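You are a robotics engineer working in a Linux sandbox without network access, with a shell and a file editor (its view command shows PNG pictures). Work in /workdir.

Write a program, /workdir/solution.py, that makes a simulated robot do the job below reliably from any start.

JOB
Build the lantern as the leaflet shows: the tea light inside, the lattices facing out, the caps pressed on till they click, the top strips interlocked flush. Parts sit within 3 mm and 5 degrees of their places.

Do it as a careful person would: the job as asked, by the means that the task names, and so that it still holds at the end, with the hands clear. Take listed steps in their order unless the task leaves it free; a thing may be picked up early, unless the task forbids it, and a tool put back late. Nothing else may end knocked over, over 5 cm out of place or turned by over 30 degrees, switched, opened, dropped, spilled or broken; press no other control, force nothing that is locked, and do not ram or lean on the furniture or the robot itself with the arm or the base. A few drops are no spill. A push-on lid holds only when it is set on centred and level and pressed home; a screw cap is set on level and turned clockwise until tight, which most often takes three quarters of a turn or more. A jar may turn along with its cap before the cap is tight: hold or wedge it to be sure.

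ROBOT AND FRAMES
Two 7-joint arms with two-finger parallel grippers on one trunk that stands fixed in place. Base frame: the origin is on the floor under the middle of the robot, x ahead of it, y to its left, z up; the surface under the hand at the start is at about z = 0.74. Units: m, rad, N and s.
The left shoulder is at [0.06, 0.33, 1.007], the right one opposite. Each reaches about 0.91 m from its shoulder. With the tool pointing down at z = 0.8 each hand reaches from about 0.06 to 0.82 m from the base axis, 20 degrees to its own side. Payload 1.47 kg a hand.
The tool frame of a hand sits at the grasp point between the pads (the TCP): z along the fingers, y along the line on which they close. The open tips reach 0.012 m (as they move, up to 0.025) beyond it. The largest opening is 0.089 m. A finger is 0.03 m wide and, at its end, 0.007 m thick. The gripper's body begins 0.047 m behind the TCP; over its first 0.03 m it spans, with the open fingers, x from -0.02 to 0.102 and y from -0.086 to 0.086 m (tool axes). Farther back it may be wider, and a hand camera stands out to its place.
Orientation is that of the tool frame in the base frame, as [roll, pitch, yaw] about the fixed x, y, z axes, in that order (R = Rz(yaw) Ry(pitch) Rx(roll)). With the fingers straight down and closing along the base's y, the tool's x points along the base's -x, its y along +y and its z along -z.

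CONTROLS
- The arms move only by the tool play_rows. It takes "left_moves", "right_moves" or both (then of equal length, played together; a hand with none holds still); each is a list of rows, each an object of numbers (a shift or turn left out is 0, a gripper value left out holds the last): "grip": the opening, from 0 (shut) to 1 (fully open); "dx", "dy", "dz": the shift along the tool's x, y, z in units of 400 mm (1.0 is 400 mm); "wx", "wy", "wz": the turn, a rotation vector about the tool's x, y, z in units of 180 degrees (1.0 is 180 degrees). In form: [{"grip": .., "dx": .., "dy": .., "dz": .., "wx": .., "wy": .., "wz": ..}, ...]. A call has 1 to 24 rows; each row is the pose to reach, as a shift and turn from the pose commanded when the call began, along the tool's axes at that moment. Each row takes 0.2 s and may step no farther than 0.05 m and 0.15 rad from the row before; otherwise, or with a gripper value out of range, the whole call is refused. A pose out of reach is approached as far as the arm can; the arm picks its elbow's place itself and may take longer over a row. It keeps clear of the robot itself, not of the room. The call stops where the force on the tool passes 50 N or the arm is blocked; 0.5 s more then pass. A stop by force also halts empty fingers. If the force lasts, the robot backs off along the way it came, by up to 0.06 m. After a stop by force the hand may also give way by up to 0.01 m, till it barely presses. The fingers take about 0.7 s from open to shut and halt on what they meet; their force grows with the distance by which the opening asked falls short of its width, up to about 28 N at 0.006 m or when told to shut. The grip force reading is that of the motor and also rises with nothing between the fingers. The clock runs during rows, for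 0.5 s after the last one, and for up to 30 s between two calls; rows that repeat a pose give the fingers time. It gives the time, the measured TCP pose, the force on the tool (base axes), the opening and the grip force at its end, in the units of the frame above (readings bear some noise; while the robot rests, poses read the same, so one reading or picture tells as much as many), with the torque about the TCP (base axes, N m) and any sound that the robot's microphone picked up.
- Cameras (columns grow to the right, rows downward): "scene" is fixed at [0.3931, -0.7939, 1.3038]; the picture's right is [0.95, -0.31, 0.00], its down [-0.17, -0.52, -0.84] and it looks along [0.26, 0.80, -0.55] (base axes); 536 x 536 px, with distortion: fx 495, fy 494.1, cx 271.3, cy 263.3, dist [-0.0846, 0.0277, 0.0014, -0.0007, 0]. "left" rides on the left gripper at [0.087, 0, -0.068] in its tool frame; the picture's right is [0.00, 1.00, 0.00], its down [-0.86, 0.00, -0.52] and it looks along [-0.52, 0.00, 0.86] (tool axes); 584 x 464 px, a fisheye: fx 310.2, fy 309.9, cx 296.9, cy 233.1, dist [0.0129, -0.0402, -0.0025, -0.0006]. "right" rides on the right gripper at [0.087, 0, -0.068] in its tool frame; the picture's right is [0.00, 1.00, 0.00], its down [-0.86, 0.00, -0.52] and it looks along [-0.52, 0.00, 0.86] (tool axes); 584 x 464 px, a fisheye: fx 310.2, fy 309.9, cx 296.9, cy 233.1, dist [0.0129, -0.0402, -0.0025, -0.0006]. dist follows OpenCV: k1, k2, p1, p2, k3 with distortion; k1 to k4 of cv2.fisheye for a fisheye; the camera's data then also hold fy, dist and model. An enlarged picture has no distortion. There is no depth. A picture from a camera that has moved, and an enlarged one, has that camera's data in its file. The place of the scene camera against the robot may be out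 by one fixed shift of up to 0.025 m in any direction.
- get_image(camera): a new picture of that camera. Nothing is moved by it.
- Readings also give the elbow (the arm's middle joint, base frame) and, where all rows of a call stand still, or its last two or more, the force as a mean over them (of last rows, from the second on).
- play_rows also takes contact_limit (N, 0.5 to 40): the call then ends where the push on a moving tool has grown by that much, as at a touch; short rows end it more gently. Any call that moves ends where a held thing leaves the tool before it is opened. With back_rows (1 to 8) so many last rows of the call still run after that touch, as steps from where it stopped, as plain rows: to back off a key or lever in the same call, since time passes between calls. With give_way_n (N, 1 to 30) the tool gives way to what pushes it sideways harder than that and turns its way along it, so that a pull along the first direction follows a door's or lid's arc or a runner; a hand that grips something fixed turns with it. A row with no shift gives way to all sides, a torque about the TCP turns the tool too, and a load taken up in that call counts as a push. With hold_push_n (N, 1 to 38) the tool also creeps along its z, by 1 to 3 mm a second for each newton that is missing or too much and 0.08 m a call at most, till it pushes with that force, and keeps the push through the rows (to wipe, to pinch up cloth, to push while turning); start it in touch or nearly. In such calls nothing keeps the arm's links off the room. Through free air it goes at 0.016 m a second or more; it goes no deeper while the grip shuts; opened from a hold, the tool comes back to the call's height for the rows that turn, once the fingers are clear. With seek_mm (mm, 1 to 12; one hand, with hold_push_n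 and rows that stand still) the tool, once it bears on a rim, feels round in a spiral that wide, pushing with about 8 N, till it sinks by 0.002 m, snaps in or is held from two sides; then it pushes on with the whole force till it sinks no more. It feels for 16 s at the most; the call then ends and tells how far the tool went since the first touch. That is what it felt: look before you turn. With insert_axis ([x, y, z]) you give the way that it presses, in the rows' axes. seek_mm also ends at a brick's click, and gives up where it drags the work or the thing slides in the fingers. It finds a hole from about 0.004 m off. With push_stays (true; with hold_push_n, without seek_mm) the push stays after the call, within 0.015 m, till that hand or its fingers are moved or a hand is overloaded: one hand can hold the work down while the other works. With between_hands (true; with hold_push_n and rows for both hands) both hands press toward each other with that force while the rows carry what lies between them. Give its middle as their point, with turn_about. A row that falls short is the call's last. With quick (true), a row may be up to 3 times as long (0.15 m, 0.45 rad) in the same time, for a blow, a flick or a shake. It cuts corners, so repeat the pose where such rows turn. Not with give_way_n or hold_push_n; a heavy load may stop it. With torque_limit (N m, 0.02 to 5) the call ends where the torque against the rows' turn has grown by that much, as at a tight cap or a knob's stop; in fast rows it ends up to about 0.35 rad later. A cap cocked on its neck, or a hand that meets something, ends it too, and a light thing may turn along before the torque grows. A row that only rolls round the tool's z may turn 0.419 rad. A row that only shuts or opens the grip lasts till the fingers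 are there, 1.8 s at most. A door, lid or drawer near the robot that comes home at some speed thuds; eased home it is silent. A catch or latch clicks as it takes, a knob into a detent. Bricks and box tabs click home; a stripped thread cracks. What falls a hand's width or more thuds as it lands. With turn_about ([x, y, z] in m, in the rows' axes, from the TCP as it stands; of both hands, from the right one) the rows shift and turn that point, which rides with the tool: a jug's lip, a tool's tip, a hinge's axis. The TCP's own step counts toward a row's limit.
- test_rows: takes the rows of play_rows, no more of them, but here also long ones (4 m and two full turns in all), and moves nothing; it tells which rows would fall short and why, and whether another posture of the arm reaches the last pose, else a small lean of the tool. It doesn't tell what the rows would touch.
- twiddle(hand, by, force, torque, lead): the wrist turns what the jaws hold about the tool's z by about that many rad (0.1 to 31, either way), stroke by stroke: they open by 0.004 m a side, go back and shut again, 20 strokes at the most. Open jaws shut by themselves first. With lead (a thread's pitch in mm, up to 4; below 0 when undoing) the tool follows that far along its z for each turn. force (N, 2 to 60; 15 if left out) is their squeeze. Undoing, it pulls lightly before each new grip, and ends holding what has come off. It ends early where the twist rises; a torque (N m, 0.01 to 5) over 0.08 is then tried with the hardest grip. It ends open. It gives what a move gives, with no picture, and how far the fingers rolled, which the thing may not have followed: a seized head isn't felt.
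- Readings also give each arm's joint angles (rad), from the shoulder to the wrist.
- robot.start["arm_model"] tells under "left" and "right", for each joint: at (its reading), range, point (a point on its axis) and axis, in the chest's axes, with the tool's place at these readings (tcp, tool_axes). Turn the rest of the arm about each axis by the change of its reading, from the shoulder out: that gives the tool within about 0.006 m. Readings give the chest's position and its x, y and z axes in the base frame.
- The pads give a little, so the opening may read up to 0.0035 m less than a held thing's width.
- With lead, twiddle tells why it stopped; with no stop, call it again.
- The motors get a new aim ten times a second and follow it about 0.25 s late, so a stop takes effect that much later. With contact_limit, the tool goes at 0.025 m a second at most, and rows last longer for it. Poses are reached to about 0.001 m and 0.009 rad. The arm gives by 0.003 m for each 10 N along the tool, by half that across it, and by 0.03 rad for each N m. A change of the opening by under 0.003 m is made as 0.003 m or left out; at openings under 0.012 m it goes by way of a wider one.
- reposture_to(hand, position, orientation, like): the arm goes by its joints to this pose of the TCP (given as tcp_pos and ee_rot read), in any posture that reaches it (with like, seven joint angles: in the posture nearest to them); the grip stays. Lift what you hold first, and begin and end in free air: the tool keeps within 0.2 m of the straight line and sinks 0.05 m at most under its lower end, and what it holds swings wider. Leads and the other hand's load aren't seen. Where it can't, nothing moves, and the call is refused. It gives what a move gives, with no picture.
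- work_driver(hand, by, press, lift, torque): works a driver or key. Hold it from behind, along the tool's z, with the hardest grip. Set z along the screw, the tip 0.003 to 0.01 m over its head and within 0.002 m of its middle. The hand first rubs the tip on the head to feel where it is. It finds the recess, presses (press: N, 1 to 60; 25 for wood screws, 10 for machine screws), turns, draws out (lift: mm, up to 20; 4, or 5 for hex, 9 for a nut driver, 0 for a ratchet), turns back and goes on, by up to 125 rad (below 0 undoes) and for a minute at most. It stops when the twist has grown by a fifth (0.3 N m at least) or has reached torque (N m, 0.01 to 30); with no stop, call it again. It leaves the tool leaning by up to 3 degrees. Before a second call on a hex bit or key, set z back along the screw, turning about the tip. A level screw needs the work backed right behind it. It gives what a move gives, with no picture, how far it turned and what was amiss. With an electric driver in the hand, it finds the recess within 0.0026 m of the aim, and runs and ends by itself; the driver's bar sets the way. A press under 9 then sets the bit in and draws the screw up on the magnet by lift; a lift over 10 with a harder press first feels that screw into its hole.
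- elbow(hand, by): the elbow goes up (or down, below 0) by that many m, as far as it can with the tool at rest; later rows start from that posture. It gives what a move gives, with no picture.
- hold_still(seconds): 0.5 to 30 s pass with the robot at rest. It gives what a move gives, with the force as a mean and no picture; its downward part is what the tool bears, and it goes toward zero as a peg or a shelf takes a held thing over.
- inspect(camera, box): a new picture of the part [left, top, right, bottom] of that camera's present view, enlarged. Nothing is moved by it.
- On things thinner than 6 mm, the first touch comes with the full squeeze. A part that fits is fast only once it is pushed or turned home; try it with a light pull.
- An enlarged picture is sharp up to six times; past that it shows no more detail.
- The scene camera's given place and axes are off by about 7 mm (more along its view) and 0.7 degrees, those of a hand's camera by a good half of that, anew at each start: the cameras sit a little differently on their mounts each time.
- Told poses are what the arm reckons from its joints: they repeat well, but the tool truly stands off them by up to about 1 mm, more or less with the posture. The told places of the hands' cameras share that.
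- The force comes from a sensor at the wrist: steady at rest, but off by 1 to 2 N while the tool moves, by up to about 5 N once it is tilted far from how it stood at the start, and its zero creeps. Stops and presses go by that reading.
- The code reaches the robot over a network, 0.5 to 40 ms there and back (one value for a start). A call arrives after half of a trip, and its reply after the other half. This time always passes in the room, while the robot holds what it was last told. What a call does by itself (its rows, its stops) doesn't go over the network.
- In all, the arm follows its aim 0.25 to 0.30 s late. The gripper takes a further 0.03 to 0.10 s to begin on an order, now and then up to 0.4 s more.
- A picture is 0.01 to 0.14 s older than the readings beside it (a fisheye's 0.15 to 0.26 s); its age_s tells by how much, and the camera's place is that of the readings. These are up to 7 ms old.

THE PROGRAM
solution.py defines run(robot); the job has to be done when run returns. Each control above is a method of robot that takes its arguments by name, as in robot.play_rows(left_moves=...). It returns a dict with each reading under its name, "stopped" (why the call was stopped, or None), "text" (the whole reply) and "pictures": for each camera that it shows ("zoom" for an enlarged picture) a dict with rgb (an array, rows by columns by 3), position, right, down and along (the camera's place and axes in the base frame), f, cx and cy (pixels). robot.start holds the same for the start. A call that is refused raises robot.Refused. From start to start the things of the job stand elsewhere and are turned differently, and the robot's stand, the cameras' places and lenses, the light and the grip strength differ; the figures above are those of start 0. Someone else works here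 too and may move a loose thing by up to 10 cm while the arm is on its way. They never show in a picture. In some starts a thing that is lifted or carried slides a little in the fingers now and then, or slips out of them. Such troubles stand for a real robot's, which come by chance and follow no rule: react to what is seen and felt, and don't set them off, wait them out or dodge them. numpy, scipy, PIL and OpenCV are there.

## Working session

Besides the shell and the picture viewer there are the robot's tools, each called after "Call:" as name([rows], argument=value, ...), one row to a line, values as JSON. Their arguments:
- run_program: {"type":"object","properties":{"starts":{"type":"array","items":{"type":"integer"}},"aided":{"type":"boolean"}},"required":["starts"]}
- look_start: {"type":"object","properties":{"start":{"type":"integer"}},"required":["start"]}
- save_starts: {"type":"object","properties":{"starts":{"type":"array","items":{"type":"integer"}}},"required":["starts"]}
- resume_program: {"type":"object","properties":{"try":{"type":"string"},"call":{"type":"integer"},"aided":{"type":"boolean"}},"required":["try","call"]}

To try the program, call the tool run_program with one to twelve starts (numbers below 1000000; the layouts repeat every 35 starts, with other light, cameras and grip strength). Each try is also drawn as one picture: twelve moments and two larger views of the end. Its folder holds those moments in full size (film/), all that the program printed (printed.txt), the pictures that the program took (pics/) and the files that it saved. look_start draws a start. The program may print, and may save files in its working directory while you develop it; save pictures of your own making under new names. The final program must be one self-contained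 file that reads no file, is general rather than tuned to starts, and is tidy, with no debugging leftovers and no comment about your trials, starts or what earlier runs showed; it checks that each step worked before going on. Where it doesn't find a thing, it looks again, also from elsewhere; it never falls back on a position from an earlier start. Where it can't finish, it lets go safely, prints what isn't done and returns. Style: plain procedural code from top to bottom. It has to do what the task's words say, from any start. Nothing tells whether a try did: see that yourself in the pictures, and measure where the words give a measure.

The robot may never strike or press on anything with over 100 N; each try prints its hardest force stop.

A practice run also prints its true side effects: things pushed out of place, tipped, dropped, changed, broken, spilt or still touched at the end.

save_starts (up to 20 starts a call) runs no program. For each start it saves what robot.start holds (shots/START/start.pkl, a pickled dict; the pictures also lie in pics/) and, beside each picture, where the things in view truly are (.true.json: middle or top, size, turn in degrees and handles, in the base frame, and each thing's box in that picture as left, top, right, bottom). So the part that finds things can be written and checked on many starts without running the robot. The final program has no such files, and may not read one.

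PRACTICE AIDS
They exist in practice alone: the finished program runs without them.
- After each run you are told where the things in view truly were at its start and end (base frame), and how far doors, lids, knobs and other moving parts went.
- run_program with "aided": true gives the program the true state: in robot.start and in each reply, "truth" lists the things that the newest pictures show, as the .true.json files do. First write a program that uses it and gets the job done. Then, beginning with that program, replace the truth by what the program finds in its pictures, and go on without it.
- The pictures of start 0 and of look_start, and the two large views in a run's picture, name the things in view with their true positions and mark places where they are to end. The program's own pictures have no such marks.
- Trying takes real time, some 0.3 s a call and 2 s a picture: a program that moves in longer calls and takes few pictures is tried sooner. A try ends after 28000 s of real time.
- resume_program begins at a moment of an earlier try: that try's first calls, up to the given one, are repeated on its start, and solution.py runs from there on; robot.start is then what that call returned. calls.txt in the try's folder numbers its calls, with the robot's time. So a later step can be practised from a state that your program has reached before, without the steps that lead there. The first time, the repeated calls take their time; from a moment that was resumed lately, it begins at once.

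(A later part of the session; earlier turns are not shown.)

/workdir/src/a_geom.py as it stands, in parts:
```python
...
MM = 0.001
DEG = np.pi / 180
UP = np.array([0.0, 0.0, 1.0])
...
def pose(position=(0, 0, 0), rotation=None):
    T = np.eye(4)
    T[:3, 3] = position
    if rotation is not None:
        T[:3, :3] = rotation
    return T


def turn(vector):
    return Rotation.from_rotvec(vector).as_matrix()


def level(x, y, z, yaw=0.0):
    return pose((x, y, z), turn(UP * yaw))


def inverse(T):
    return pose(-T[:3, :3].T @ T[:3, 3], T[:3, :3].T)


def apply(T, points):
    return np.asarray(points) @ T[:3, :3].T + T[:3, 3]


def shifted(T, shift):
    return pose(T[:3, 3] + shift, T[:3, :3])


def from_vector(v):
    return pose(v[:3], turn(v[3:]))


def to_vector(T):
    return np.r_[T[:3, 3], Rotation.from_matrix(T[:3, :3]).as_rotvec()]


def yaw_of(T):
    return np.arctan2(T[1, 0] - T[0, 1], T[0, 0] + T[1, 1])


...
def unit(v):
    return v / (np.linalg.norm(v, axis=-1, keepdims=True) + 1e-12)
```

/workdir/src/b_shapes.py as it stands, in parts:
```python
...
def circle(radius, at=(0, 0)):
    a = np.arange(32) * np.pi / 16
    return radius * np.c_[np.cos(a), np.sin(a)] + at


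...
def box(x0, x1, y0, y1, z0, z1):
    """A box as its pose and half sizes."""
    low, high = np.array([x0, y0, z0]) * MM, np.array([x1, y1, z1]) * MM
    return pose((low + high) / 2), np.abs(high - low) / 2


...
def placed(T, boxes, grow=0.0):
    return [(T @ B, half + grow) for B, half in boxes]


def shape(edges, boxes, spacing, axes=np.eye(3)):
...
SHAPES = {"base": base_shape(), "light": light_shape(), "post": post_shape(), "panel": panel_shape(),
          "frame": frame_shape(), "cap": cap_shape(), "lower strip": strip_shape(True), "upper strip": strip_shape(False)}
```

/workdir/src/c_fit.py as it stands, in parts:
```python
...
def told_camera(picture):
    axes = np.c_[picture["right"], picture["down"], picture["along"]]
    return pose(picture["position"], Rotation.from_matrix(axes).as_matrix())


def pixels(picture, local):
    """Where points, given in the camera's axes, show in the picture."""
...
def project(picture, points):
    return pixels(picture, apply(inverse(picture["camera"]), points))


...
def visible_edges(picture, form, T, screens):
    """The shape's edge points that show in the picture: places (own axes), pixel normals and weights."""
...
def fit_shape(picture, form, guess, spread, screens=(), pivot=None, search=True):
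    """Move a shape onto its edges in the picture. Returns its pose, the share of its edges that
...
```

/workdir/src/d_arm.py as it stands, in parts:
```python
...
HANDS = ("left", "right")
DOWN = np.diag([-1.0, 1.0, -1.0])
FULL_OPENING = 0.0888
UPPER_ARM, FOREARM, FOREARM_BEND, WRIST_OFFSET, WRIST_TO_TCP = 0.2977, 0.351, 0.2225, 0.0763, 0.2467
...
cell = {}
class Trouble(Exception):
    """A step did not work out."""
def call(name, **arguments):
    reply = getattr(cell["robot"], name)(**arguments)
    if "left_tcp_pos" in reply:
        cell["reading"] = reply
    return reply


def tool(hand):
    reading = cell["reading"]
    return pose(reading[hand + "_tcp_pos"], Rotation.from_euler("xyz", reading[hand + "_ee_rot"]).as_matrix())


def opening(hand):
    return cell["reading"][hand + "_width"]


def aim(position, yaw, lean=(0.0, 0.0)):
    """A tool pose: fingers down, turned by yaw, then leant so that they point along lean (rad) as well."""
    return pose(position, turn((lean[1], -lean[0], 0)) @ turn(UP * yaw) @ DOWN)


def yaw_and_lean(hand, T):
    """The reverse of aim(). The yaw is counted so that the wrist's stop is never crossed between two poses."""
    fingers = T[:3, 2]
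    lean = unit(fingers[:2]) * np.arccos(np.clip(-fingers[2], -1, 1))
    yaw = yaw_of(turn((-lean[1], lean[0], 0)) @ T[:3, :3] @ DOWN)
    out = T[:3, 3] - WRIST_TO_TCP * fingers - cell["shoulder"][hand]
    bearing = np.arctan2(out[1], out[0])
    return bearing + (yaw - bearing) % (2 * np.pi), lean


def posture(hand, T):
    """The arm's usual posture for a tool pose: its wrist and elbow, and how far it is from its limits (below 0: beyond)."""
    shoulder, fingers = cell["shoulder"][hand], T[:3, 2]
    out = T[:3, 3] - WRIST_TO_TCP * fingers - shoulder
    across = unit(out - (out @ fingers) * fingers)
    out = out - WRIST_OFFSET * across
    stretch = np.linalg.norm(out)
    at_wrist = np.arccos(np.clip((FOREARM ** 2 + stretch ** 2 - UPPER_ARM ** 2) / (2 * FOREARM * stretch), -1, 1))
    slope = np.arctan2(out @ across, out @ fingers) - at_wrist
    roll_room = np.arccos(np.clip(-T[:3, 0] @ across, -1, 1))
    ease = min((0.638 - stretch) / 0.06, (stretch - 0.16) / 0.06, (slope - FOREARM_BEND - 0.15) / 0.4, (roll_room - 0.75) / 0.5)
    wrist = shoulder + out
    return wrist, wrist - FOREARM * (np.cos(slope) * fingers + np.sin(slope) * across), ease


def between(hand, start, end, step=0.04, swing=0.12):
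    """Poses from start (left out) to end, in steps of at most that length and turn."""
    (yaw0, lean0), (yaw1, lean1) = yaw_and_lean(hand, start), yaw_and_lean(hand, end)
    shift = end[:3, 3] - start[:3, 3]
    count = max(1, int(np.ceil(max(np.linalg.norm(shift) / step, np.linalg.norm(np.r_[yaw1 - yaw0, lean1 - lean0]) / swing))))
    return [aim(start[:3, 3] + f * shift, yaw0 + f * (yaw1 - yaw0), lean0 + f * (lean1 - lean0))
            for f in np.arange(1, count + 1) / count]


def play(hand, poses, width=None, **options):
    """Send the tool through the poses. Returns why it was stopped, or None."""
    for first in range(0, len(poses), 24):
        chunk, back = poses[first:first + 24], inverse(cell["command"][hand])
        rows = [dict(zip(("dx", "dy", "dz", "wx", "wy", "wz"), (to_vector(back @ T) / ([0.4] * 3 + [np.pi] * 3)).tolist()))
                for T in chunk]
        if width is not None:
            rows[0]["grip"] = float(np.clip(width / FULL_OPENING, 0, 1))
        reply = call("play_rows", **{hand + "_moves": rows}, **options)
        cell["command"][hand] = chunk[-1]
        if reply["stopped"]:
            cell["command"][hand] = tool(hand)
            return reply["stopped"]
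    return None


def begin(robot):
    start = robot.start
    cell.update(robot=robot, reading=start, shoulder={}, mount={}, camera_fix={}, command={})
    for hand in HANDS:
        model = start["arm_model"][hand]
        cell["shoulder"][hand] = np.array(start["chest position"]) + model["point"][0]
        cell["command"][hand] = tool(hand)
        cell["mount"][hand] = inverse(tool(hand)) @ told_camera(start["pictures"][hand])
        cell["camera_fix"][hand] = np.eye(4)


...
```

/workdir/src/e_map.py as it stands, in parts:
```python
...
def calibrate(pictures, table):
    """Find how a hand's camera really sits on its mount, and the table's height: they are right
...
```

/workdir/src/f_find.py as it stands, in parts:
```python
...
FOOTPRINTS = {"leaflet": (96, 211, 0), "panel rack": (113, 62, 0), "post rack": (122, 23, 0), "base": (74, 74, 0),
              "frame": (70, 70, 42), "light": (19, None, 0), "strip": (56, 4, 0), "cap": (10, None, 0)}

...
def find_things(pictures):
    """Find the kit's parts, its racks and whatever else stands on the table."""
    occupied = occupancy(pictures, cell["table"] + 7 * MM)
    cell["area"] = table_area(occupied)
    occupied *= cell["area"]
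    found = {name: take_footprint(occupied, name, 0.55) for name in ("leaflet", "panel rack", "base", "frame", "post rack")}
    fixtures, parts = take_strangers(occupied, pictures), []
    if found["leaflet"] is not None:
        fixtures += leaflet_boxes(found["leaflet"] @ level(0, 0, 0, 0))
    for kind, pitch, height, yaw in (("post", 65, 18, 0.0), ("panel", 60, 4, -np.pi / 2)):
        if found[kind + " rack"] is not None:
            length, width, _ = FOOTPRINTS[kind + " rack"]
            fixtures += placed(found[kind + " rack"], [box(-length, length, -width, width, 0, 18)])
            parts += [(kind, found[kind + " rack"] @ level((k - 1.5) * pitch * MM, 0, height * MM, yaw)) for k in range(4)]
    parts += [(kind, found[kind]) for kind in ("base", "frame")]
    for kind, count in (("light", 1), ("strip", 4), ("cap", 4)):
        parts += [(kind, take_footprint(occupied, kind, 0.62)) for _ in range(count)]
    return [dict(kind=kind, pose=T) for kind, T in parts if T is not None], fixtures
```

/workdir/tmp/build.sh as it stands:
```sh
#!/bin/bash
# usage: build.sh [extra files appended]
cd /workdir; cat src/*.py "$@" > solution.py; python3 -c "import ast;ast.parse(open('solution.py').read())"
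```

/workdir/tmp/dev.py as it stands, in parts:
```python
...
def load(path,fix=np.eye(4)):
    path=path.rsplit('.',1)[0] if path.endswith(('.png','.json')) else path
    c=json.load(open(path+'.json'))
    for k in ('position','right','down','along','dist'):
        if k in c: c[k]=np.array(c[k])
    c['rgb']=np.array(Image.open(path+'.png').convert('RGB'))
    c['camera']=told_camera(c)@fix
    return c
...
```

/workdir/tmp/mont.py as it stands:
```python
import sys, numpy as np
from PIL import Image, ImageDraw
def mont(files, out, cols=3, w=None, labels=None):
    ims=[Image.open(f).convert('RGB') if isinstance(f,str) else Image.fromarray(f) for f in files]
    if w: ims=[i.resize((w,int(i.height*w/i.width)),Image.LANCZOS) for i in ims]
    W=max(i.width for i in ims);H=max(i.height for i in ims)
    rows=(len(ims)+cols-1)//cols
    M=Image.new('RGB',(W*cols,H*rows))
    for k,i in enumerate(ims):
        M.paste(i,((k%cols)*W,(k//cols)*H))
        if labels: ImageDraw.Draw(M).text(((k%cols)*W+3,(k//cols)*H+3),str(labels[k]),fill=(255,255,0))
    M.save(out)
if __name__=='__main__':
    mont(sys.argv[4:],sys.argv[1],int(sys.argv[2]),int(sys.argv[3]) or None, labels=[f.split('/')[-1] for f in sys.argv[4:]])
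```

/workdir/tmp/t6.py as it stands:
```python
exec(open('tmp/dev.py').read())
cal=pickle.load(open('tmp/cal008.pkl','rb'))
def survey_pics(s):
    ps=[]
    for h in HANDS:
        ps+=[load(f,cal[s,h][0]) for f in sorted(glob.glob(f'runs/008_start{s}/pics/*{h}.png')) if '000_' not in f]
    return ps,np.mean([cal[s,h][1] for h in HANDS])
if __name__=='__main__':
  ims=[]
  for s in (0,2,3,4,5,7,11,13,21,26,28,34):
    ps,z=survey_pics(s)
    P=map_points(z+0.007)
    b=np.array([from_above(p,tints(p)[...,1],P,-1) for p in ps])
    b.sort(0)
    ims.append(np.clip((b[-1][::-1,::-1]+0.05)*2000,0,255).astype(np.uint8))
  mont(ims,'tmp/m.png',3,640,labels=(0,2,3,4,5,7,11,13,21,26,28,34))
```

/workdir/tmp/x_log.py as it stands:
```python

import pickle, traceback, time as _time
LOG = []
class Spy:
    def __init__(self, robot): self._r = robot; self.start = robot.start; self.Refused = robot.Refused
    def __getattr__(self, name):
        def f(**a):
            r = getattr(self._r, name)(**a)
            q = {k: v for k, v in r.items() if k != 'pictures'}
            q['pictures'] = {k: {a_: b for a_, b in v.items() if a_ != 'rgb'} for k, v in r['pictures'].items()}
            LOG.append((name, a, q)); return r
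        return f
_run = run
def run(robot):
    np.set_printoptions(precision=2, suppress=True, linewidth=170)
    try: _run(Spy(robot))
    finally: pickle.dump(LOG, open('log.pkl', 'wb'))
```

```bash
cd /workdir; python3 - <<'E'
s=open('src/d_arm.py').read()
a=s.index('def aim('); b=s.index('def play(')
s=s[:a]+'''def aim(position, yaw, lean=(0.0, 0.0)):
    """A tool pose: fingers down, turned by yaw, then leant so that they point along lean (rad) as well."""
    return pose(position, turn((lean[1], -lean[0], 0)) @ turn(UP * yaw) @ DOWN)


def yaw_and_lean(hand, T):
    """The reverse of aim(). The yaw is counted so that the wrist's stop is never crossed between two poses."""
    fingers = T[:3, 2]
    lean = unit(fingers[:2]) * np.arccos(np.clip(-fingers[2], -1, 1))
    yaw = yaw_of(turn((-lean[1], lean[0], 0)) @ T[:3, :3] @ DOWN)
    out = T[:3, 3] - WRIST_TO_TCP * fingers - cell["shoulder"][hand]
    bearing = np.arctan2(out[1], out[0])
    return bearing + (yaw - bearing) % (2 * np.pi), lean


def wrist_places(hand, poses):
    """For tool poses: the middle of the wrist, and the way from there to the tool's axis."""
    fingers = poses[..., :3, 2]
    out = poses[..., :3, 3] - WRIST_TO_TCP * fingers - cell["shoulder"][hand]
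    across = unit(out - dot(out, fingers)[..., None] * fingers)
    return cell["shoulder"][hand] + out - WRIST_OFFSET * across, across


def ease(hand, poses):
    """How far the arm is from its limits at these tool poses: below 0 is too near them, 1 or more is comfortable."""
    wrist, across = wrist_places(hand, poses)
    out = wrist - cell["shoulder"][hand]
    stretch = np.linalg.norm(out, axis=-1)
    at_wrist = np.arccos(np.clip((FOREARM ** 2 + stretch ** 2 - UPPER_ARM ** 2) / (2 * FOREARM * stretch), -1, 1))
    slope = np.arctan2(dot(out, across), dot(out, poses[..., :3, 2])) - at_wrist
    roll_room = np.arccos(np.clip(-dot(poses[..., :3, 0], across), -1, 1))
    return np.min([(0.638 - stretch) / 0.06, (stretch - 0.2) / 0.06, (slope - FOREARM_BEND - 0.15) / 0.4,
                   (roll_room - 0.75) / 0.5, (wrist[..., 0] - 0.17) / 0.06], axis=0)


def between(hand, start, end, step=0.04, swing=0.12):
    """Poses from start (left out) to end, in steps of at most that length and turn."""
    (yaw0, lean0), (yaw1, lean1) = yaw_and_lean(hand, start), yaw_and_lean(hand, end)
    shift = end[:3, 3] - start[:3, 3]
    count = max(1, int(np.ceil(max(np.linalg.norm(shift) / step, (abs(yaw1 - yaw0) + np.linalg.norm(lean1 - lean0)) / swing))))
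    return [aim(start[:3, 3] + f * shift, yaw0 + f * (yaw1 - yaw0), lean0 + f * (lean1 - lean0))
            for f in np.arange(1, count + 1) / count]


'''+s[b:]
a=s.index('def begin(')
s=s[:a].rstrip()+'\n'
s=s.replace('''        cell["command"][hand] = chunk[-1]
''','''            cell["width"][hand] = width
        cell["command"][hand] = chunk[-1]
''').replace('''        reply = call("play_rows", **{hand + "_moves": rows}, **options)
            cell["width"][hand] = width
''','''            cell["width"][hand] = width
        reply = call("play_rows", **{hand + "_moves": rows}, **options)
''')
open('src/d_arm.py','w').write(s)
s=open('src/a_geom.py').read()
s+='''

def dot(a, b):
    return (a * b).sum(-1)
'''
s=s.replace('''def shifted(T, shift):
    return pose(T[:3, 3] + shift, T[:3, :3])
''','''def shifted(T, shift):
    moved = np.array(T)
    moved[..., :3, 3] += shift
    return moved
''')
open('src/a_geom.py','w').write(s)
E
cat > src/g_move.py <<'E'


# ---------------------------------------------------------------- moving without touching

def tip_reach(width):
    """How far the finger tips stand beyond the TCP at this opening."""
    return 0.0253 - 0.055 + np.sqrt(0.055 ** 2 - (width / 2 - 0.0095) ** 2)


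def gripper_boxes(width):
    w, tip = width / 2 / MM, tip_reach(width) / MM
    boxes = [box(-22, 22, -52, 52, -80, -47), box(-38, 38, -52, 52, -150, -80), box(-58, -35, -20, 20, -120, -80),
             box(76, 106, -16, 16, -95, -58), box(35, 100, -15, 15, -125, -80), box(-50, 50, -50, 50, -300, -150)]
    for s in (1, -1):
        boxes += [box(-15, 15, s * w, s * (w + 7), tip - 38, tip), box(-11, 11, s * w, s * (w + 15), tip - 50, tip - 8),
                  box(-11, 11, s * w, s * (w + 30), tip - 60, tip - 33), box(-11, 11, s * w, s * (w + 48), -85, tip - 48)]
    return boxes


def solid(part):
    return placed(part["pose"], SHAPES[part["kind"]]["boxes"])


def obstacles(*spared):
    """The boxes of all that stands on the table, and of the table itself."""
    boxes = [(level(0.8, 0, cell["table"] - 0.05), np.array([0.55, 1.5, 0.05]))] + cell["fixtures"]
    for part in cell["parts"]:
        if not any(part is other for other in spared):
            boxes += solid(part)
    return boxes


def gaps(poses, boxes, others):
    """For each pose, how far the boxes that ride with it stay from the other boxes (0.03 m at most)."""
    A, a = np.asarray(poses)[:, None] @ np.array([T for T, _ in boxes]), np.array([half for _, half in boxes])
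    B, b = np.array([T for T, _ in others]), np.array([half for _, half in others])
    middles = np.einsum("mji,nkmj->nkmi", B[:, :3, :3], A[:, :, None, :3, 3] - B[:, :3, 3])
    rough = np.linalg.norm(np.maximum(abs(middles) - b, 0), axis=-1) - np.linalg.norm(a, axis=1)[:, None]
    n, k, m = np.nonzero(rough < 0.03)
    own = A[n, k, :3, :3].transpose(0, 2, 1) @ B[m, :3, :3]
    crossed = unit(np.cross(np.eye(3)[:, None], own[:, None])).reshape(-1, 9, 3)
    axes = np.concatenate([np.broadcast_to(np.eye(3), own.shape), own, crossed], axis=1)
    apart = abs(dot(axes, middles[n, k, m, None])) - dot(abs(axes), b[m, None]) - dot(abs(axes @ own.transpose(0, 2, 1)), a[k, None])
    result = np.full(len(A), 0.03)
    np.minimum.at(result, n, np.where(dot(axes, axes) > 0.5, apart, -1).max(axis=1, initial=-1))
    return result


def room(hand, poses, width, others, load=()):
    """The clearance of the hand, its load and its wrist at each pose."""
    poses = np.asarray(poses)
    wrists = shifted(np.broadcast_to(np.eye(4), poses.shape), wrist_places(hand, poses)[0])
    return np.minimum(gaps(poses, gripper_boxes(width) + list(load), others), gaps(wrists, [box(*[-55, 55] * 3)], others))


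def find_way(hand, start, goal, width, others, load):
    """Poses to pass on the way to the goal (the last of them), or None."""
    ends = np.array([start, goal])
    end_room, end_ease = room(hand, ends, width, others, load), ease(hand, ends)

    def free(stops):
        poses = np.array([T for a, b in zip([start] + stops, stops) for T in between(hand, a, b, 0.012, 0.07)])
        if ease(hand, poses).min() < min(0.05, end_ease.min() - 0.02):
            return False
        from_ends = np.linalg.norm(poses[:, None, :3, 3] - ends[:, :3, 3], axis=-1)
        needed = np.minimum(0.018, (end_room - 0.001 + 0.15 * from_ends).min(axis=1))
        return all((room(hand, poses[k::4], width, others, load) > needed[k::4]).all() for k in range(min(4, len(poses))))

    def raised(T, height, spread):
        yaw, lean = yaw_and_lean(hand, T)
        inward = unit((cell["shoulder"][hand] - T[:3, 3]) * (1, 1, 0))
        place = np.r_[T[:2, 3], max(height, T[2, 3])] + spread * (0.1 * random.random() * inward + random.normal(0, 0.03, 3))
        return aim(place, yaw, lean * (1 - spread * random.random()) - spread * 0.4 * random.random() * inward[:2])

    random = np.random.default_rng(0)
    lowest = min(start[2, 3], goal[2, 3])
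    ways = [[goal]] + [[raised(start, z, 0), raised(goal, z, 0), goal] for z in np.arange(lowest + 0.03, 1.15, 0.03)]
    ways += ([raised(start, z, spread), raised(goal, z, spread), goal]
             for spread in np.linspace(0.1, 1.5, 250) for z in [random.uniform(lowest, 1.17)])
    return next(filter(free, ways), None)


def load_of(hand):
    held = cell["held"].get(hand)
    return placed(held["grip"], SHAPES[held["kind"]]["boxes"]) if held else []


def travel(hand, goal, width=None):
    """Take the hand to the goal through free air; the other hand goes out of the way first."""
    other = HANDS[hand == "left"]
    if not np.allclose(goal, PARKED[hand]) and not np.allclose(cell["command"][other], PARKED[other]):
        travel(other, PARKED[other])
    held = cell["held"].get(hand)
    stops = find_way(hand, cell["command"][hand], goal, max(opening(hand), width or 0), obstacles(held), load_of(hand))
    if stops is None:
        raise Trouble("no free way for the %s hand" % hand)
    poses = [T for a, b in zip([cell["command"][hand]] + stops, stops) for T in between(hand, a, b) + [b]]
    stopped = play(hand, poses + [goal], width)
    check_hold(hand)
    if stopped or np.linalg.norm(tool(hand)[:3, 3] - goal[:3, 3]) > 0.008:
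        raise Trouble("the %s hand did not get there: %s" % (hand, stopped))


def slide(hand, goal, limit=None, step=0.005):
    """Go straight to a pose nearby; with a limit, stop at a touch of that force. Returns why it stopped, or None."""
    poses = between(hand, cell["command"][hand], goal, step, 0.05)
    stopped = play(hand, poses, contact_limit=limit) if limit else play(hand, poses + [goal])
    check_hold(hand)
    return stopped


def set_opening(hand, width):
    play(hand, [cell["command"][hand]], width)
    play(hand, [cell["command"][hand]] * 2)


def check_hold(hand):
    """Keep track of the held part, and notice if it has left the fingers."""
    part = cell["held"].get(hand)
    if part:
        part["pose"] = tool(hand) @ part["grip"]
        if opening(hand) < part["thickness"] - 4 * MM:
            del cell["held"][hand]
            part["lost"] = True
            raise Trouble("the %s slipped out of the fingers" % part["kind"])


PARKED = {"left": aim((0.33, 0.6, 1.12), np.pi + 0.7), "right": aim((0.33, -0.6, 1.12), np.pi - 0.7)}
E
cat > src/h_look.py <<'E'


# ---------------------------------------------------------------- looking

# Where the left hand surveys the table from: x, y, z, yaw in degrees, lean along x and y. The right hand mirrors them.
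SURVEY = [(0.38, 0.54, 1.10, 0, 0.55, 0), (0.58, 0.56, 1.06, 100, 0.1, 0), (0.68, 0.46, 1.10, 0, 0.55, 0),
          (0.60, 0.30, 1.08, 80, 0.3, 0.35), (0.66, 0.18, 1.10, 0, 0.55, 0), (0.52, 0.14, 1.06, -100, 0, 0),
          (0.42, 0.16, 1.10, -100, 0, -0.5), (0.45, 0.33, 1.06, 0, -0.1, 0)]


def begin(robot):
    start = robot.start
    cell.update(robot=robot, reading=start, table=0.74, parts=[], fixtures=[], held={},
                shoulder={}, mount={}, camera_fix={}, command={}, width={})
    for hand in HANDS:
        cell["shoulder"][hand] = np.array(start["chest position"]) + start["arm_model"][hand]["point"][0]
        cell["command"][hand] = tool(hand)
    for hand in HANDS:
        centre_wrist(hand)
        play(hand, between(hand, cell["command"][hand], PARKED[hand]), FULL_OPENING)


def centre_wrist(hand):
    """Rise clear of the table and roll the tool to the middle of the last joint's range."""
    model = cell["robot"].start["arm_model"][hand]
    roll = -cell["reading"][hand + "_joint angles"][6] * np.sign(np.dot(model["axis"][6], model["tool_axes"][2]))
    start = cell["command"][hand]
    rise = max(0.0, 1.09 - start[2, 3])
    play(hand, [shifted(start, UP * rise * f) for f in np.linspace(0.2, 1, 5)]
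         + [shifted(start, UP * rise) @ level(0, 0, 0, roll * f) for f in np.linspace(0, 1, 16)[1:]])


def survey():
    """Picture the whole table with both hands, set their cameras right and list what stands there."""
    pictures, tables = [], []
    for hand, side in (("right", -1), ("left", 1)):
        own, mounts = [], []
        for x, y, z, yaw, lean_x, lean_y in SURVEY:
            travel(hand, aim((x, 0.065 + side * (y - 0.065), z), np.pi + side * yaw * DEG, (lean_x, side * lean_y)))
            own.append(call("get_image", camera=hand)["pictures"][hand])
            mounts.append(to_vector(inverse(tool(hand)) @ told_camera(own[-1])))
        cell["mount"][hand] = from_vector(np.mean(mounts, axis=0))
        cell["camera_fix"][hand], table = calibrate(own, cell["table"])
        pictures += own
        tables.append(table)
    cell["table"] = np.mean(tables)
    cell["parts"], cell["fixtures"] = find_things(pictures)
    return pictures


def corners(boxes):
    signs = np.array(list(itertools.product((-1, 1), repeat=3)))
    return np.concatenate([apply(T, signs * half) for T, half in boxes])


def look(hand, points, margin=0.008):
    """An enlarged picture of these points from the hand's camera, as it stands."""
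    lens = cell["robot"].start["pictures"][hand]
    told, fix = tool(hand) @ cell["mount"][hand], cell["camera_fix"][hand]
    local = apply(inverse(told @ fix), points)
    uv, size = pixels(lens, local), np.array(lens["rgb"].shape[1::-1])
    spare = lens["f"] * margin / np.linalg.norm(local, axis=1)[:, None]
    low, high = np.maximum((uv - spare).min(axis=0), 0), np.minimum((uv + spare).max(axis=0), size)
    half = np.clip((high - low).max() / 2, 50, size.min() / 2 - 1)
    middle = np.clip((low + high) / 2, half, size - half)
    picture = call("inspect", camera=hand, box=np.r_[middle - half, middle + half].astype(int).tolist())["pictures"]["zoom"]
    told[:3, 3] = picture["position"]
    picture["camera"] = told @ fix @ inverse(told) @ told_camera(picture)
    picture["tool"] = told @ inverse(cell["mount"][hand])
    picture["screens"] = placed(picture["tool"], gripper_boxes(opening(hand))[6:], 0.8 * MM)
    return picture


def screens_for(picture, part):
    """All that may hide some of the part."""
    near = [other for other in cell["parts"] if other is not part and not other.get("lost")
            and np.linalg.norm(other["pose"][:2, 3] - part["pose"][:2, 3]) < 0.25]
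    return picture.get("screens", []) + [B for other in near for B in solid(other)] + cell["fixtures"]


def locate(picture, part, spread, guess=None, kind=None, search=True):
    """Fit the part to the picture. spread: how far off it may be, in mm and degrees along and about its axes."""
    spread = np.array(spread) * ([MM] * 3 + [DEG] * 3)
    T, match, _ = fit_shape(picture, SHAPES[kind or part["kind"]], part["pose"] if guess is None else guess, spread,
                            screens_for(picture, part), search=search)
    cell.get("trace", lambda *a: 0)(picture, part, kind or part["kind"], part["pose"] if guess is None else guess, T, match)
    return T, match


def view_from(point, distance, wanted, hands=HANDS):
    """Bring a camera to look at the point, as nearly along the wanted direction as the arms allow. Returns the hand."""
    options = []
    for hand in hands:
        mount = cell["mount"][hand]
        poses = np.array([aim((0, 0, 0), yaw, lean * np.array([np.cos(way), np.sin(way)]))
                          for yaw in np.arange(24) * np.pi / 12 for lean in (0.0, 0.2, 0.4, 0.6) for way in np.arange(8) * np.pi / 4])
        cameras = poses @ mount
        poses = shifted(poses, point - distance * cameras[:, :3, 2] - cameras[:, :3, 3])
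        moves = np.linalg.norm(poses[:, :3] - cell["command"][hand][:3], axis=(1, 2))
        eases = ease(hand, poses)
        scores = 0.1 * np.minimum(eases, 1) - np.linalg.norm(cameras[:, :3, 2] - unit(np.array(wanted)), axis=1) - 0.05 * moves
        options += [(score, hand, T) for score, T, e in zip(scores, poses, eases) if e > 0.1]
    others = obstacles()
    for _, hand, T in sorted(options, key=lambda option: -option[0]):
        if room(hand, [T], FULL_OPENING, others)[0] > 0.02:
            travel(hand, T, FULL_OPENING)
            return hand
    raise Trouble("no place to look from")
E
sed -n '/^def play/,$p' src/d_arm.py
```

```text
def play(hand, poses, width=None, **options):
    """Send the tool through the poses. Returns why it was stopped, or None."""
    for first in range(0, len(poses), 24):
        chunk, back = poses[first:first + 24], inverse(cell["command"][hand])
        rows = [dict(zip(("dx", "dy", "dz", "wx", "wy", "wz"), (to_vector(back @ T) / ([0.4] * 3 + [np.pi] * 3)).tolist()))
                for T in chunk]
        if width is not None:
            rows[0]["grip"] = float(np.clip(width / FULL_OPENING, 0, 1))
            cell["width"][hand] = width
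        reply = call("play_rows", **{hand + "_moves": rows}, **options)
        cell["command"][hand] = chunk[-1]
        if reply["stopped"]:
            cell["command"][hand] = tool(hand)
            return reply["stopped"]
    return None
```

```bash
cd /workdir; cat > src/i_plan.py <<'E'


# ---------------------------------------------------------------- choosing a grasp

def places(kind):
    """Where a part of this kind belongs, in the base's axes: (name of the place, pose), with every turn that is as good."""
    quarter = [level(0, 0, 0, k * np.pi / 2) for k in range(4)]
    any_turn = np.arange(12) * np.pi / 6
    if kind == "light":
        return [(0, level(0, 0, 18 * MM, yaw)) for yaw in any_turn]
    if kind == "post":
        return [(k, quarter[k] @ level(-55 * MM, -55 * MM, 22 * MM)) for k in range(4)]
    if kind == "panel":
        return [(k, quarter[k] @ level(0, -55 * MM, 22 * MM)) for k in range(4)]
    if kind == "frame":
        return [(0, quarter[k] @ level(0, 0, 146 * MM)) for k in range(4)]
    if kind == "cap":
        return [(k, quarter[k] @ level(-55 * MM, -55 * MM, 160 * MM, yaw)) for k in range(4) for yaw in any_turn]
    return [(k, quarter[k] @ level(0, -21 * MM, 152 * MM, yaw)) for k in range(4) for yaw in (0, np.pi)]


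def free_places(kind):
    taken = [part["place"] for part in seated() if part["kind"] == kind]
    if kind.endswith("strip"):
        lower = [part["place"] for part in seated() if part["kind"] == "lower strip"]
        if lower:
            taken += [k for k in range(4) if (k % 2 == lower[0] % 2) == (kind == "upper strip")]
    return [(name, seat) for name, seat in places(kind) if name not in taken]


def seated():
    return [part for part in cell["parts"] if "seat" in part]


def of_kind(kind):
    return [part for part in cell["parts"] if part["kind"] == kind]


def pinch(point, yaw, tilt, thickness, across=0.0, depth=0.0):
    """A grasp in the part's axes, with the pads' spot (across, depth behind their tips) at the point. Lengths in mm."""
    T = aim((0, 0, 0), yaw, -tilt * np.array([np.cos(yaw), np.sin(yaw)]))
    spot = np.array([across * MM, 0, tip_reach(thickness * MM) - depth * MM])
    return dict(pose=shifted(T, np.array(point) * MM - T[:3, :3] @ spot), thickness=thickness * MM, tilt=tilt)


def low_pinch(x, y, lowest, yaw, tilt, thickness, aside=0.0):
    """A grasp whose lowest finger corner is at that height; when tilted, the pads take the part nearer to that corner."""
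    across = -aside * np.clip(tilt / (25 * DEG), -1, 1)
    return pinch((x, y, lowest + 15 * abs(np.sin(tilt)) + across * np.sin(tilt)), yaw, tilt, thickness, across)


def grasps(kind):
    tilts = np.array([0, 10, 20, 30, 40, -10, -20, -30]) * DEG
    half_turns, quarter_turns, any_turn = (np.arange(n) * 2 * np.pi / n for n in (2, 4, 12))
    if kind == "light":
        return [low_pinch(0, 0, 7, yaw, tilt, 38, 8) for yaw in any_turn for tilt in tilts]
    if kind == "cap":
        return [low_pinch(0, 0, 3, yaw, tilt, 20, 9) for yaw in any_turn for tilt in tilts]
    if kind == "post":
        return [pinch((0, 0, 110), yaw, tilt, 22, depth=14) for yaw in quarter_turns for tilt in tilts]
    if kind == "panel":
        return [pinch((0, 0, 112), yaw, tilt, 6, depth=13) for yaw in half_turns for tilt in tilts]
    if kind == "frame":
        return [low_pinch(56 * np.cos(side), 56 * np.sin(side), 2.5, side + np.pi / 2 + yaw, tilt, 28)
                for side in quarter_turns for yaw in half_turns for tilt in tilts[abs(tilts) < 25 * DEG]]
    return [low_pinch(0, 0, 3, yaw, tilt, 8, 3) for yaw in half_turns for tilt in tilts]


# For each kind, in m: how far it rises to come free where it stood, and how far it sinks into its place.
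LIFT = {"post": 0.022, "panel": 0.022}
SINK = {"light": 0.004, "post": 0.014, "panel": 0.124, "frame": 0.025, "cap": 0.011, "lower strip": 0.008, "upper strip": 0.016}
HOVER, BACK_OFF, SPARE = 0.012, 0.045, 0.007


def backed_off(T, by=BACK_OFF):
    return shifted(T, -by * T[..., :3, 2])


def clear_to_grip(hand, T, grasp, others, rise):
    """Whether the open fingers get to the pose and away, and the shut ones get that far up from it."""
    width = grasp["thickness"] + 2 * SPARE
    return (room(hand, [backed_off(T, BACK_OFF * f) for f in (0, 0.25, 0.5, 0.75, 1)], width, others).min() > 1.5 * MM
            and room(hand, [shifted(T, UP * rise * f) for f in (0.3, 0.6, 1)], grasp["thickness"], others).min() > 1.5 * MM)


def plan(part, targets, sink, hands=HANDS):
    """The best hand, grasp and target (its number) for taking the part to one of the target poses, or None."""
    choices, lift = grasps(part["kind"]), LIFT.get(part["kind"], 0.01)
    G = np.array([grasp["pose"] for grasp in choices])
    picks, puts = part["pose"] @ G, np.array(targets)[:, None] @ G
    costs = np.array([abs(grasp["tilt"]) * (1.0 if grasp["tilt"] > 0 else 1.5) for grasp in choices])
    options = []
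    for hand in hands:
        at_pick = np.min([ease(hand, T) for T in (picks, backed_off(picks), shifted(picks, UP * lift))], axis=0)
        at_put = np.min([ease(hand, T) for T in (puts, backed_off(puts), shifted(puts, UP * (sink + HOVER)))], axis=0)
        scores = 0.6 * np.minimum(at_pick, 0.4) + 0.6 * np.minimum(at_put, 0.6) + 0.02 * np.minimum(at_put + at_pick, 3) - costs
        options += [(scores[t, g], hand, g, t) for t, g in zip(*np.nonzero(np.minimum(at_pick, at_put) > 0))]
    others, can_pick = obstacles(part), {}
    for score, hand, g, t in sorted(options, reverse=True):
        if (hand, g) not in can_pick:
            can_pick[hand, g] = clear_to_grip(hand, picks[g], choices[g], others, lift)
        if can_pick[hand, g] and clear_to_grip(hand, puts[t, g], choices[g], others, sink + HOVER):
            return dict(hand=hand, grasp=choices[g], target=t, score=score)
    return None
E
cat > tmp/t8.py <<'E'
__name__='x'
exec(open('tmp/t6.py').read())
W={}
for s in (0,2,3,4,5,7,11,13,21,26,28,34):
    ps,z=survey_pics(s); cell['table']=z
    W[s]=(*find_things(ps),z,cell['area'])
pickle.dump(W,open('tmp/worlds.pkl','wb'))
E
python3 tmp/t8.py
cat > tmp/t9.py <<'E'
exec(open('tmp/dev.py').read())
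import copy
W=pickle.load(open('tmp/worlds.pkl','rb'))
cell['shoulder']={'left':np.array([.06,.33,1.007]),'right':np.array([.06,-.33,1.007])}
for s in W:
  for move in (0,1):
    cell['parts'],cell['fixtures'],cell['table'],cell['area']=copy.deepcopy(W[s])
    for k,p in enumerate(of_kind('strip')): p['kind']=('lower strip','upper strip')[k%2]
    for p,y in zip(of_kind('post'),(180,90,90,180)): p['pose']=p['pose']@level(0,0,0,y*DEG)
    base=of_kind('base')[0]
    if move:
        if base['pose'][0,3]<0.53: continue
        base['pose'][0,3]=0.52
    out=[]; t0=time.time()
    for kind in SINK:
        for part in sorted(of_kind(kind),key=lambda p:-p['pose'][0,3]):
            fp=free_places(kind)
            r=plan(part,[base['pose']@T for _,T in fp],SINK[kind])
            if r is None:
                can=plan(part,[part['pose']],0.0)
                out.append(kind[:2]+('--' if can else 'XX')); r=dict(target=0)
            else: out.append(f"{kind[:2]}{r['hand'][0].upper()}{r['grasp']['tilt']/DEG:.0f}")
            part['place'],part['seat']=fp[r['target']]; part['pose']=base['pose']@part['seat']
    print(s,move,base['pose'][:2,3],' '.join(out),round(time.time()-t0,1))
E
python3 tmp/t9.py
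```

```text
0 0 [0.62 0.08] liL0 poR0 poR0 poL10 poL0 paL0 paL0 paL10 paL10 frL0 caR0 caR0 caL0 caL10 loR30 loR10 upR0 up-- 0.2
0 1 [0.52 0.08] liXX poR0 poR0 poL0 poL0 paL0 paL0 paL0 paL0 frL0 caR0 caR0 caL0 caL0 loR30 loR0 upR0 upR0 0.7
2 0 [0.46 0.18] liL0 poL0 poL0 poL0 poL0 paL0 paL0 paL0 paL0 frL0 caL20 caR0 caL0 caL0 loR30 loL0 up-- upL0 0.2
3 0 [0.55 0.04] liL0 poR0 poR0 poL0 poL0 paL0 paL0 paL0 paL0 frL0 caR0 caR0 caR0 caL0 loR0 loR0 upR0 upL0 0.2
3 1 [0.52 0.04] liR0 poR0 poR0 poL0 poL0 paL0 paL0 paL0 paL0 frL0 caR0 caR0 caR0 caL0 loR0 loR0 upR0 upL0 0.2
4 0 [0.67 0.14] liL0 poL20 poL10 poL10 poL10 paL0 paL10 paL10 pa-- frL0 caR40 caR30 caL0 caL10 loR30 loL0 up-- upL0 0.3
4 1 [0.52 0.14] liR0 poR10 poR0 poL0 poL0 paL0 paL0 paL0 paL0 frL0 caR40 caR0 caL0 caL0 loR0 loXX upR0 upL0 0.4
5 0 [0.71 0.1 ] liL10 poL20 poL10 poL20 poL20 paL0 paL20 paL20 pa-- frL0 caR20 caL0 caL20 caL20 loR30 lo-- up-- up-- 0.2
5 1 [0.52 0.1 ] liXX poR10 poR0 poL0 poL0 paL0 paL0 paL0 paL0 frL0 caR10 caL0 caL0 caL0 loR0 loR0 up-- upR0 0.7
7 0 [0.71 0.15] liL0 poL20 poL10 poL20 poL20 paL0 paL10 paL10 pa-- frL0 caR20 caR40 caR40 caL20 loXX loL0 up-- upL0 0.2
7 1 [0.52 0.15] liXX poR10 poR0 poL0 poL0 paL0 paL0 paL0 paL0 frL0 caR0 caR0 caR10 caXX loXX loXX upR0 upL0 1.9
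11 0 [0.47 0.16] liR0 poR0 poL0 poL0 poL0 paL0 paL0 paL0 paL0 frL0 caR10 caR0 caL0 caL0 loR0 loL0 upR0 upR0 0.2
13 0 [0.62 0.12] liL0 poL10 poL0 poL0 poL10 paL0 paL0 paL0 paL10 frL0 caR30 caR10 caL0 caL10 loL20 loR20 up-- up-- 0.2
13 1 [0.52 0.12] liL0 poR0 poL0 poL0 poL0 paL0 paL0 paL0 paL0 frL0 caR30 caR0 caL0 caL0 loR0 loR0 upR0 upR0 0.2
21 0 [0.68 0.03] liL10 poR10 poR0 poL30 poR30 paL10 paL10 paL30 pa-- frL0 caR30 caR10 caR30 caR30 loR20 loR20 up-- up-- 0.2
21 1 [0.52 0.03] liXX poR10 poR0 poR0 poL0 paL0 paL0 paL0 paL0 frL0 caR30 caR10 caR20 caR0 loR0 loR0 upR0 upR0 0.7
26 0 [0.62 0.25] liL0 poL0 poL0 poL0 poL0 paL0 paL0 paL0 paL0 frL0 caR20 caL0 caL10 caL0 loL0 loL10 up-- upL0 0.3
26 1 [0.52 0.25] liL0 poL0 poL0 poL0 poL0 paL0 paL0 paL0 paL0 frL0 caR10 caL0 caXX caL0 loL0 loL10 up-- upL0 1.0
28 0 [0.53 0.08] liL0 poR0 poR0 poL0 poL0 paL0 paL0 paL0 paL0 frL0 caR0 caL0 caR0 caL0 loR0 loL0 upR0 upL0 0.2
28 1 [0.52 0.08] liL0 poR0 poR0 poL0 poL0 paL0 paL0 paL0 paL0 frL0 caR0 caL0 caR0 caL0 loR0 loL0 upR0 upL0 0.2
34 0 [0.73 0.14] liL10 poL30 poL10 poL20 poL30 paXX paL10 paL20 pa-- frL0 caR30 caR30 caL30 caL30 loL10 loL10 up-- upL0 0.2
34 1 [0.52 0.14] liL0 poR20 poR10 poL0 poL0 paXX paL0 paL0 paL0 frL0 caR30 caR0 caR20 caR20 loR0 loL0 upR0 upXX 0.5
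```

```bash
cd /workdir; sed -i 's/(0.638 - stretch)/(0.642 - stretch)/' src/d_arm.py; python3 - <<'E'
s=open('src/h_look.py').read()
a=s.index('def locate('); b=s.index('def view_from(')
s=s[:a]+'''def locate(picture, part, spread, guess=None, kind=None, pivot=None, search=True):
    """Fit the part to the picture. spread: how far off it may be, in mm and degrees, in its own axes or the pivot's."""
    spread = np.array(spread) * ([MM] * 3 + [DEG] * 3)
    form, guess = SHAPES[kind or part["kind"]], part["pose"] if guess is None else guess
    T, match, _ = fit_shape(picture, form, guess, spread, screens_for(picture, part), pivot, search)
    trace(picture, kind or part["kind"], form, screens_for(picture, part), guess, T, match, pivot)
    return T, match


def trace(*a):
    pass


'''+s[b:]
open('src/h_look.py','w').write(s)
E
cat > src/j_work.py <<'E'


# ---------------------------------------------------------------- picking and fitting

ROUND = ("light", "cap")


def the_base():
    return of_kind("base")[0]


def move_lantern(T):
    the_base()["pose"] = T
    for part in seated():
        part["pose"] = T @ part["seat"]


def levelled(T, like):
    """T with the height and slope of the pose like: only its shift and turn on the table are kept."""
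    return shifted(level(0, 0, 0, yaw_of(T @ inverse(like))) @ pose(rotation=like[:3, :3]), np.r_[T[:2, 3], like[2, 3]])


def locate_lantern(picture, spread=(2.5, 2.5, 1.0, 0.15, 0.15, 1.0)):
    """Fit the base with all that is seated on it. Returns how well it matched."""
    base, members = the_base(), [dict(the_base(), seat=np.eye(4))] + seated()
    form = {"boxes": [B for part in members for B in placed(part["seat"], SHAPES[part["kind"]]["boxes"])],
            "points": np.concatenate([apply(part["seat"], SHAPES[part["kind"]]["points"]) for part in members])}
    for name in ("tangents", "normals_a", "normals_b"):
        form[name] = np.concatenate([SHAPES[part["kind"]][name] @ part["seat"][:3, :3].T for part in members])
    for name in ("rounding", "weights"):
        form[name] = np.concatenate([SHAPES[part["kind"]][name] for part in members])
    screens = picture["screens"] + [B for part in cell["parts"] if part is not base and "seat" not in part and not part.get("lost")
                                    for B in solid(part)]
    T, match, _ = fit_shape(picture, form, base["pose"], np.array(spread) * ([MM] * 3 + [DEG] * 3), screens)
    trace(picture, "lantern", form, screens, base["pose"], T, match, None)
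    if match > 0.4:
        move_lantern(levelled(T, level(0, 0, cell["table"])))
    return T, match


def locate_held(picture, hand, spread=(1.5, 0.6, 1.0, 0.4, 1.5, 0.4)):
    """Find how the part really sits between the fingers."""
    part = cell["held"][hand]
    pads = picture["tool"] @ pose((0, 0, tip_reach(part["thickness"]) - 0.008))
    T, match = locate(picture, part, spread, picture["tool"] @ part["grip"], pivot=pads)
    if match > 0.4:
        part["grip"] = inverse(picture["tool"]) @ T
    part["pose"] = picture["tool"] @ part["grip"]
    return match


def pick(hand, part, grasp):
    travel(hand, backed_off(part["pose"] @ grasp["pose"]), grasp["thickness"] + 2 * SPARE)
    picture = look(hand, corners(solid(part)))
    T, match = locate(picture, part, (3, 3, 0.5, 0.2, 0.2, 0.01 if part["kind"] in ROUND else 2))
    if match < 0.5:
        part["lost"] = True
        raise Trouble("the %s is not where it was" % part["kind"])
    part["pose"] = levelled(T, part["pose"])
    goal = part["pose"] @ grasp["pose"]
    slide(hand, backed_off(goal, 0.035))
    if slide(hand, goal, 5):
        print("touched", (tool(hand)[:3, 3] - goal[:3, 3]) * 1000)
    set_opening(hand, 0)
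    print("  width", opening(hand), "force", cell["reading"][hand + "_contact_force"], cell["reading"][hand + "_finger_force"])
    part.update(grip=inverse(grasp["pose"]), thickness=grasp["thickness"])
    cell["held"][hand] = part
    check_hold(hand)
    locate_held(look(hand, corners(solid(part))), hand)
    stopped = slide(hand, shifted(cell["command"][hand], UP * LIFT.get(part["kind"], 0.01)), 15)
    print("  lifted", stopped, cell["reading"][hand + "_contact_force"])


def align(hand, part, seat):
    """Bring the held part straight over its place, by pictures that show both. Returns the tool's pose with it seated."""
    rise = UP * (SINK[part["kind"]] + HOVER)
    for _ in range(4):
        mouth = (the_base()["pose"] @ seat)[:3, 3] + rise
        picture = look(hand, corners([(pose(mouth), np.array([0.05, 0.05, 0.03]))]))
        check_hold(hand)
        T, match = locate_lantern(picture)
        locate_held(picture, hand)
        target = T @ seat
        if part["kind"] in ROUND:
            target = target @ level(0, 0, 0, yaw_of(inverse(target) @ part["pose"]))
        error = to_vector(inverse(part["pose"]) @ shifted(target, rise))
        print("  align", error * 1000)
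        goal = shifted(target, rise) @ inverse(part["pose"]) @ cell["command"][hand]
        slide(hand, goal)
        if np.linalg.norm(error[:2]) < 0.4 * MM and np.linalg.norm(error[3:]) < 0.6 * DEG:
            break
    return shifted(goal, -rise)


def fit_part(part):
    free = free_places(part["kind"])
    chosen = plan(part, [the_base()["pose"] @ seat for _, seat in free], SINK[part["kind"]])
    hand, grasp, (name, seat) = chosen["hand"], chosen["grasp"], free[chosen["target"]]
    print(part["kind"], hand, round(grasp["tilt"] / DEG), name)
    pick(hand, part, grasp)
    travel(hand, shifted(the_base()["pose"] @ seat, UP * (SINK[part["kind"]] + HOVER)) @ inverse(part["grip"]))
    home = align(hand, part, seat)
    for limit in (4, 8, 15):
        stopped = slide(hand, shifted(home, -UP * 0.003), limit, 0.003)
        print("  down", limit, (tool(hand)[:3, 3] - home[:3, 3]) * 1000, cell["reading"][hand + "_contact_force"],
              [line for line in cell["reading"]["text"].split("\n") if not line.startswith(("left", "right", "chest", "time"))])
    del cell["held"][hand]
    set_opening(hand, grasp["thickness"] + 2 * SPARE)
    part.update(place=name, seat=seat, pose=the_base()["pose"] @ seat)
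    slide(hand, backed_off(cell["command"][hand]))
    locate_lantern(look(hand, corners(solid(part) + solid(the_base()))))


def tell_posts():
    posts = of_kind("post")
    for post in posts:
        top = post["pose"][:3, 3] + UP * 0.12
        hand = view_from(top, 0.17, (0, 0, -1))
        picture = look(hand, corners([(pose(top), np.array([0.02, 0.02, 0.03]))]))
        fits = [locate(picture, post, (2, 2, 0.5, 0.4, 0.4, 1), post["pose"] @ level(0, 0, 0, k * np.pi / 2)) for k in range(4)]
        post["pose"] = levelled(max(fits, key=lambda fit: fit[1])[0], post["pose"])
        print("post", post["pose"][:3, 3] * 1000, yaw_of(post["pose"]) / DEG, np.array([fit[1] for fit in fits]))
E
cat > tmp/x_trace.py <<'E'

from PIL import Image as _Image
import os as _os
_N = [0]
def trace(picture, kind, form, screens, guess, T, match, pivot):
    pv = guess if pivot is None else pivot
    d = to_vector(inverse(pv) @ T @ inverse(guess) @ pv) / ([MM] * 3 + [DEG] * 3)
    if "n" not in picture:
        _N[0] += 1; picture["n"] = _N[0]; picture["k"] = 0
        picture["im"] = np.clip(picture["rgb"] * 1.3, 0, 255).astype(np.uint8)
    if VERBOSE: print("    #%d %s m=%.2f" % (picture["n"], kind, match), d)
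    p, n, w = visible_edges(picture, form, T, screens)
    col = [(255, 0, 0), (0, 255, 255), (255, 255, 0), (255, 0, 255), (0, 255, 0)][picture["k"] % 5]; picture["k"] += 1
    for u in (project(picture, apply(T, p)) if len(p) else []):
        cv2.circle(picture["im"], (int(u[0] * 16), int(u[1] * 16)), 12, col, -1, cv2.LINE_AA, 4)
    _Image.fromarray(picture["im"]).save("ov_%03d.jpg" % picture["n"], quality=90)
    FITS.append(dict(n=picture["n"], kind=kind, guess=guess, T=T, match=match, pivot=pivot, screens=screens, form=form if kind == "lantern" else None))
    PICS[picture["n"]] = {k: v for k, v in picture.items() if k not in ("im", "edge_maps", "tints", "rgb")}
    PICS[picture["n"]]["png"] = cv2.imencode(".png", picture["rgb"])[1]
FITS, PICS, VERBOSE = [], {}, True
_run0 = run
def run(robot):
    import pickle
    try: _run0(robot)
    finally: pickle.dump((FITS, PICS), open("fits.pkl", "wb"))
E
cat > tmp/x_main.py <<'E'

def run(robot):
    begin(robot)
    survey()
    for k, p in enumerate(of_kind("strip")): p["kind"] = "lower strip"
    tell_posts()
    fit_part(of_kind("light")[0])
    for p in sorted(of_kind("post"), key=lambda p: -p["pose"][0, 3]): fit_part(p)
E
sed -i 's/("strip", 4), ("cap", 4)/("lower strip", 4), ("cap", 4)/; s/"strip": (56, 4, 0)/"lower strip": (56, 4, 0)/' src/f_find.py
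tmp/build.sh tmp/x_main.py tmp/x_trace.py tmp/x_log.py
```

```text
(no output)
```

Call:
run_program(starts=[3])

```text
start 3: the program crashed; ended at 178 s after 88 calls; force stops 0; side effects: none; picture: runs/011_start3/film.png
truly, at the start (base frame, m): 
truly, at the end (base frame, m): 
row 7 (left hand): the force on the tool changed by as much as was asked; the commanded pose now lies on the row's line, as far along as the tool got"]
  down 8 [-0.12 -0.63  0.88] [-3.5, -0.1, 5.6] []
  down 15 [-0.22 -0.63  0.78] [-3.4, -0.1, 5.6] []
    #9 lantern m=0.95 [ 0.93 -0.18 -0.57  0.17  0.04  0.03]
post right 0 3
    #10 post m=0.95 [-0.2   0.58  0.44  0.01  0.28 -0.21]
  width 0.022 force [-0.1, 0.0, 0.3] 27.8
    #11 post m=0.92 [-1.08  0.87  0.81  0.57  0.68  0.  ]
  lifted None [-0.2, 0.1, -0.3]
    #12 lantern m=0.94 [-0.04 -1.55 -0.76 -0.18 -0.07 -0.31]
    #12 post m=0.90 [-0.01 -0.04  0.01 -0.03 -0.22 -0.04]
  align [ 0.77  0.49 -2.42  0.12 -2.1  -3.49]
    #13 lantern m=0.94 [-0.13  0.13 -0.9  -0.16 -0.06 -0.04]
    #13 post m=0.91 [-0.03 -0.01 -0.03  0.01  0.03 -0.03]
  align [ 0.09 -0.34  0.03  0.18 -2.29 -4.81]
  down 4 [ 0.36  0.53 14.66] [-0.2, -0.1, -0.4] ["stopped in row 7 (right hand): the force on the tool changed by as much as was asked; the commanded pose now lies on the row's line, as far along as the tool got"]
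  down 8 [0.96 0.03 3.36] [-0.2, 0.3, 0.2] ["stopped in row 6 (right hand): the force on the tool changed by as much as was asked; the commanded pose now lies on the row's line, as far along as the tool got"]
  down 15 [0.26 0.03 3.16] [-0.5, -1.8, 8.6] []
    #14 lantern m=0.90 [ 0.88  0.06  1.05  0.15 -0.14  0.28]
post right 0 1
Traceback (most recent call last):
  File "solution.py", line 1143, in run
    try: _run(Spy(robot))
         ~~~~^^^^^^^^^^^^
  File "solution.py", line 1126, in run
    try: _run0(robot)
         ~~~~~^^^^^^^
  File "solution.py", line 1102, in run
    for p in sorted(of_kind("post"), key=lambda p: -p["pose"][0, 3]): fit_part(p)
                                                                      ~~~~~~~~^^^
  File "solution.py", line 1072, in fit_part
    pick(hand, part, grasp)
    ~~~~^^^^^^^^^^^^^^^^^^^
  File "solution.py", line 1025, in pick
    travel(hand, backed_off(part["pose"] @ grasp["pose"]), grasp["thickness"] + 2 * SPARE)
    ~~~~~~^^^^^^^^^^^^^^^^^^^^^^^^^^^^^^^^^^^^^^^^^^^^^^^^^^^^^^^^^^^^^^^^^^^^^^^^^^^^^^^^
  File "solution.py", line 724, in travel
    raise Trouble("no free way for the %s hand" % hand)
<run_path>.Trouble: no free way for the right hand
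```

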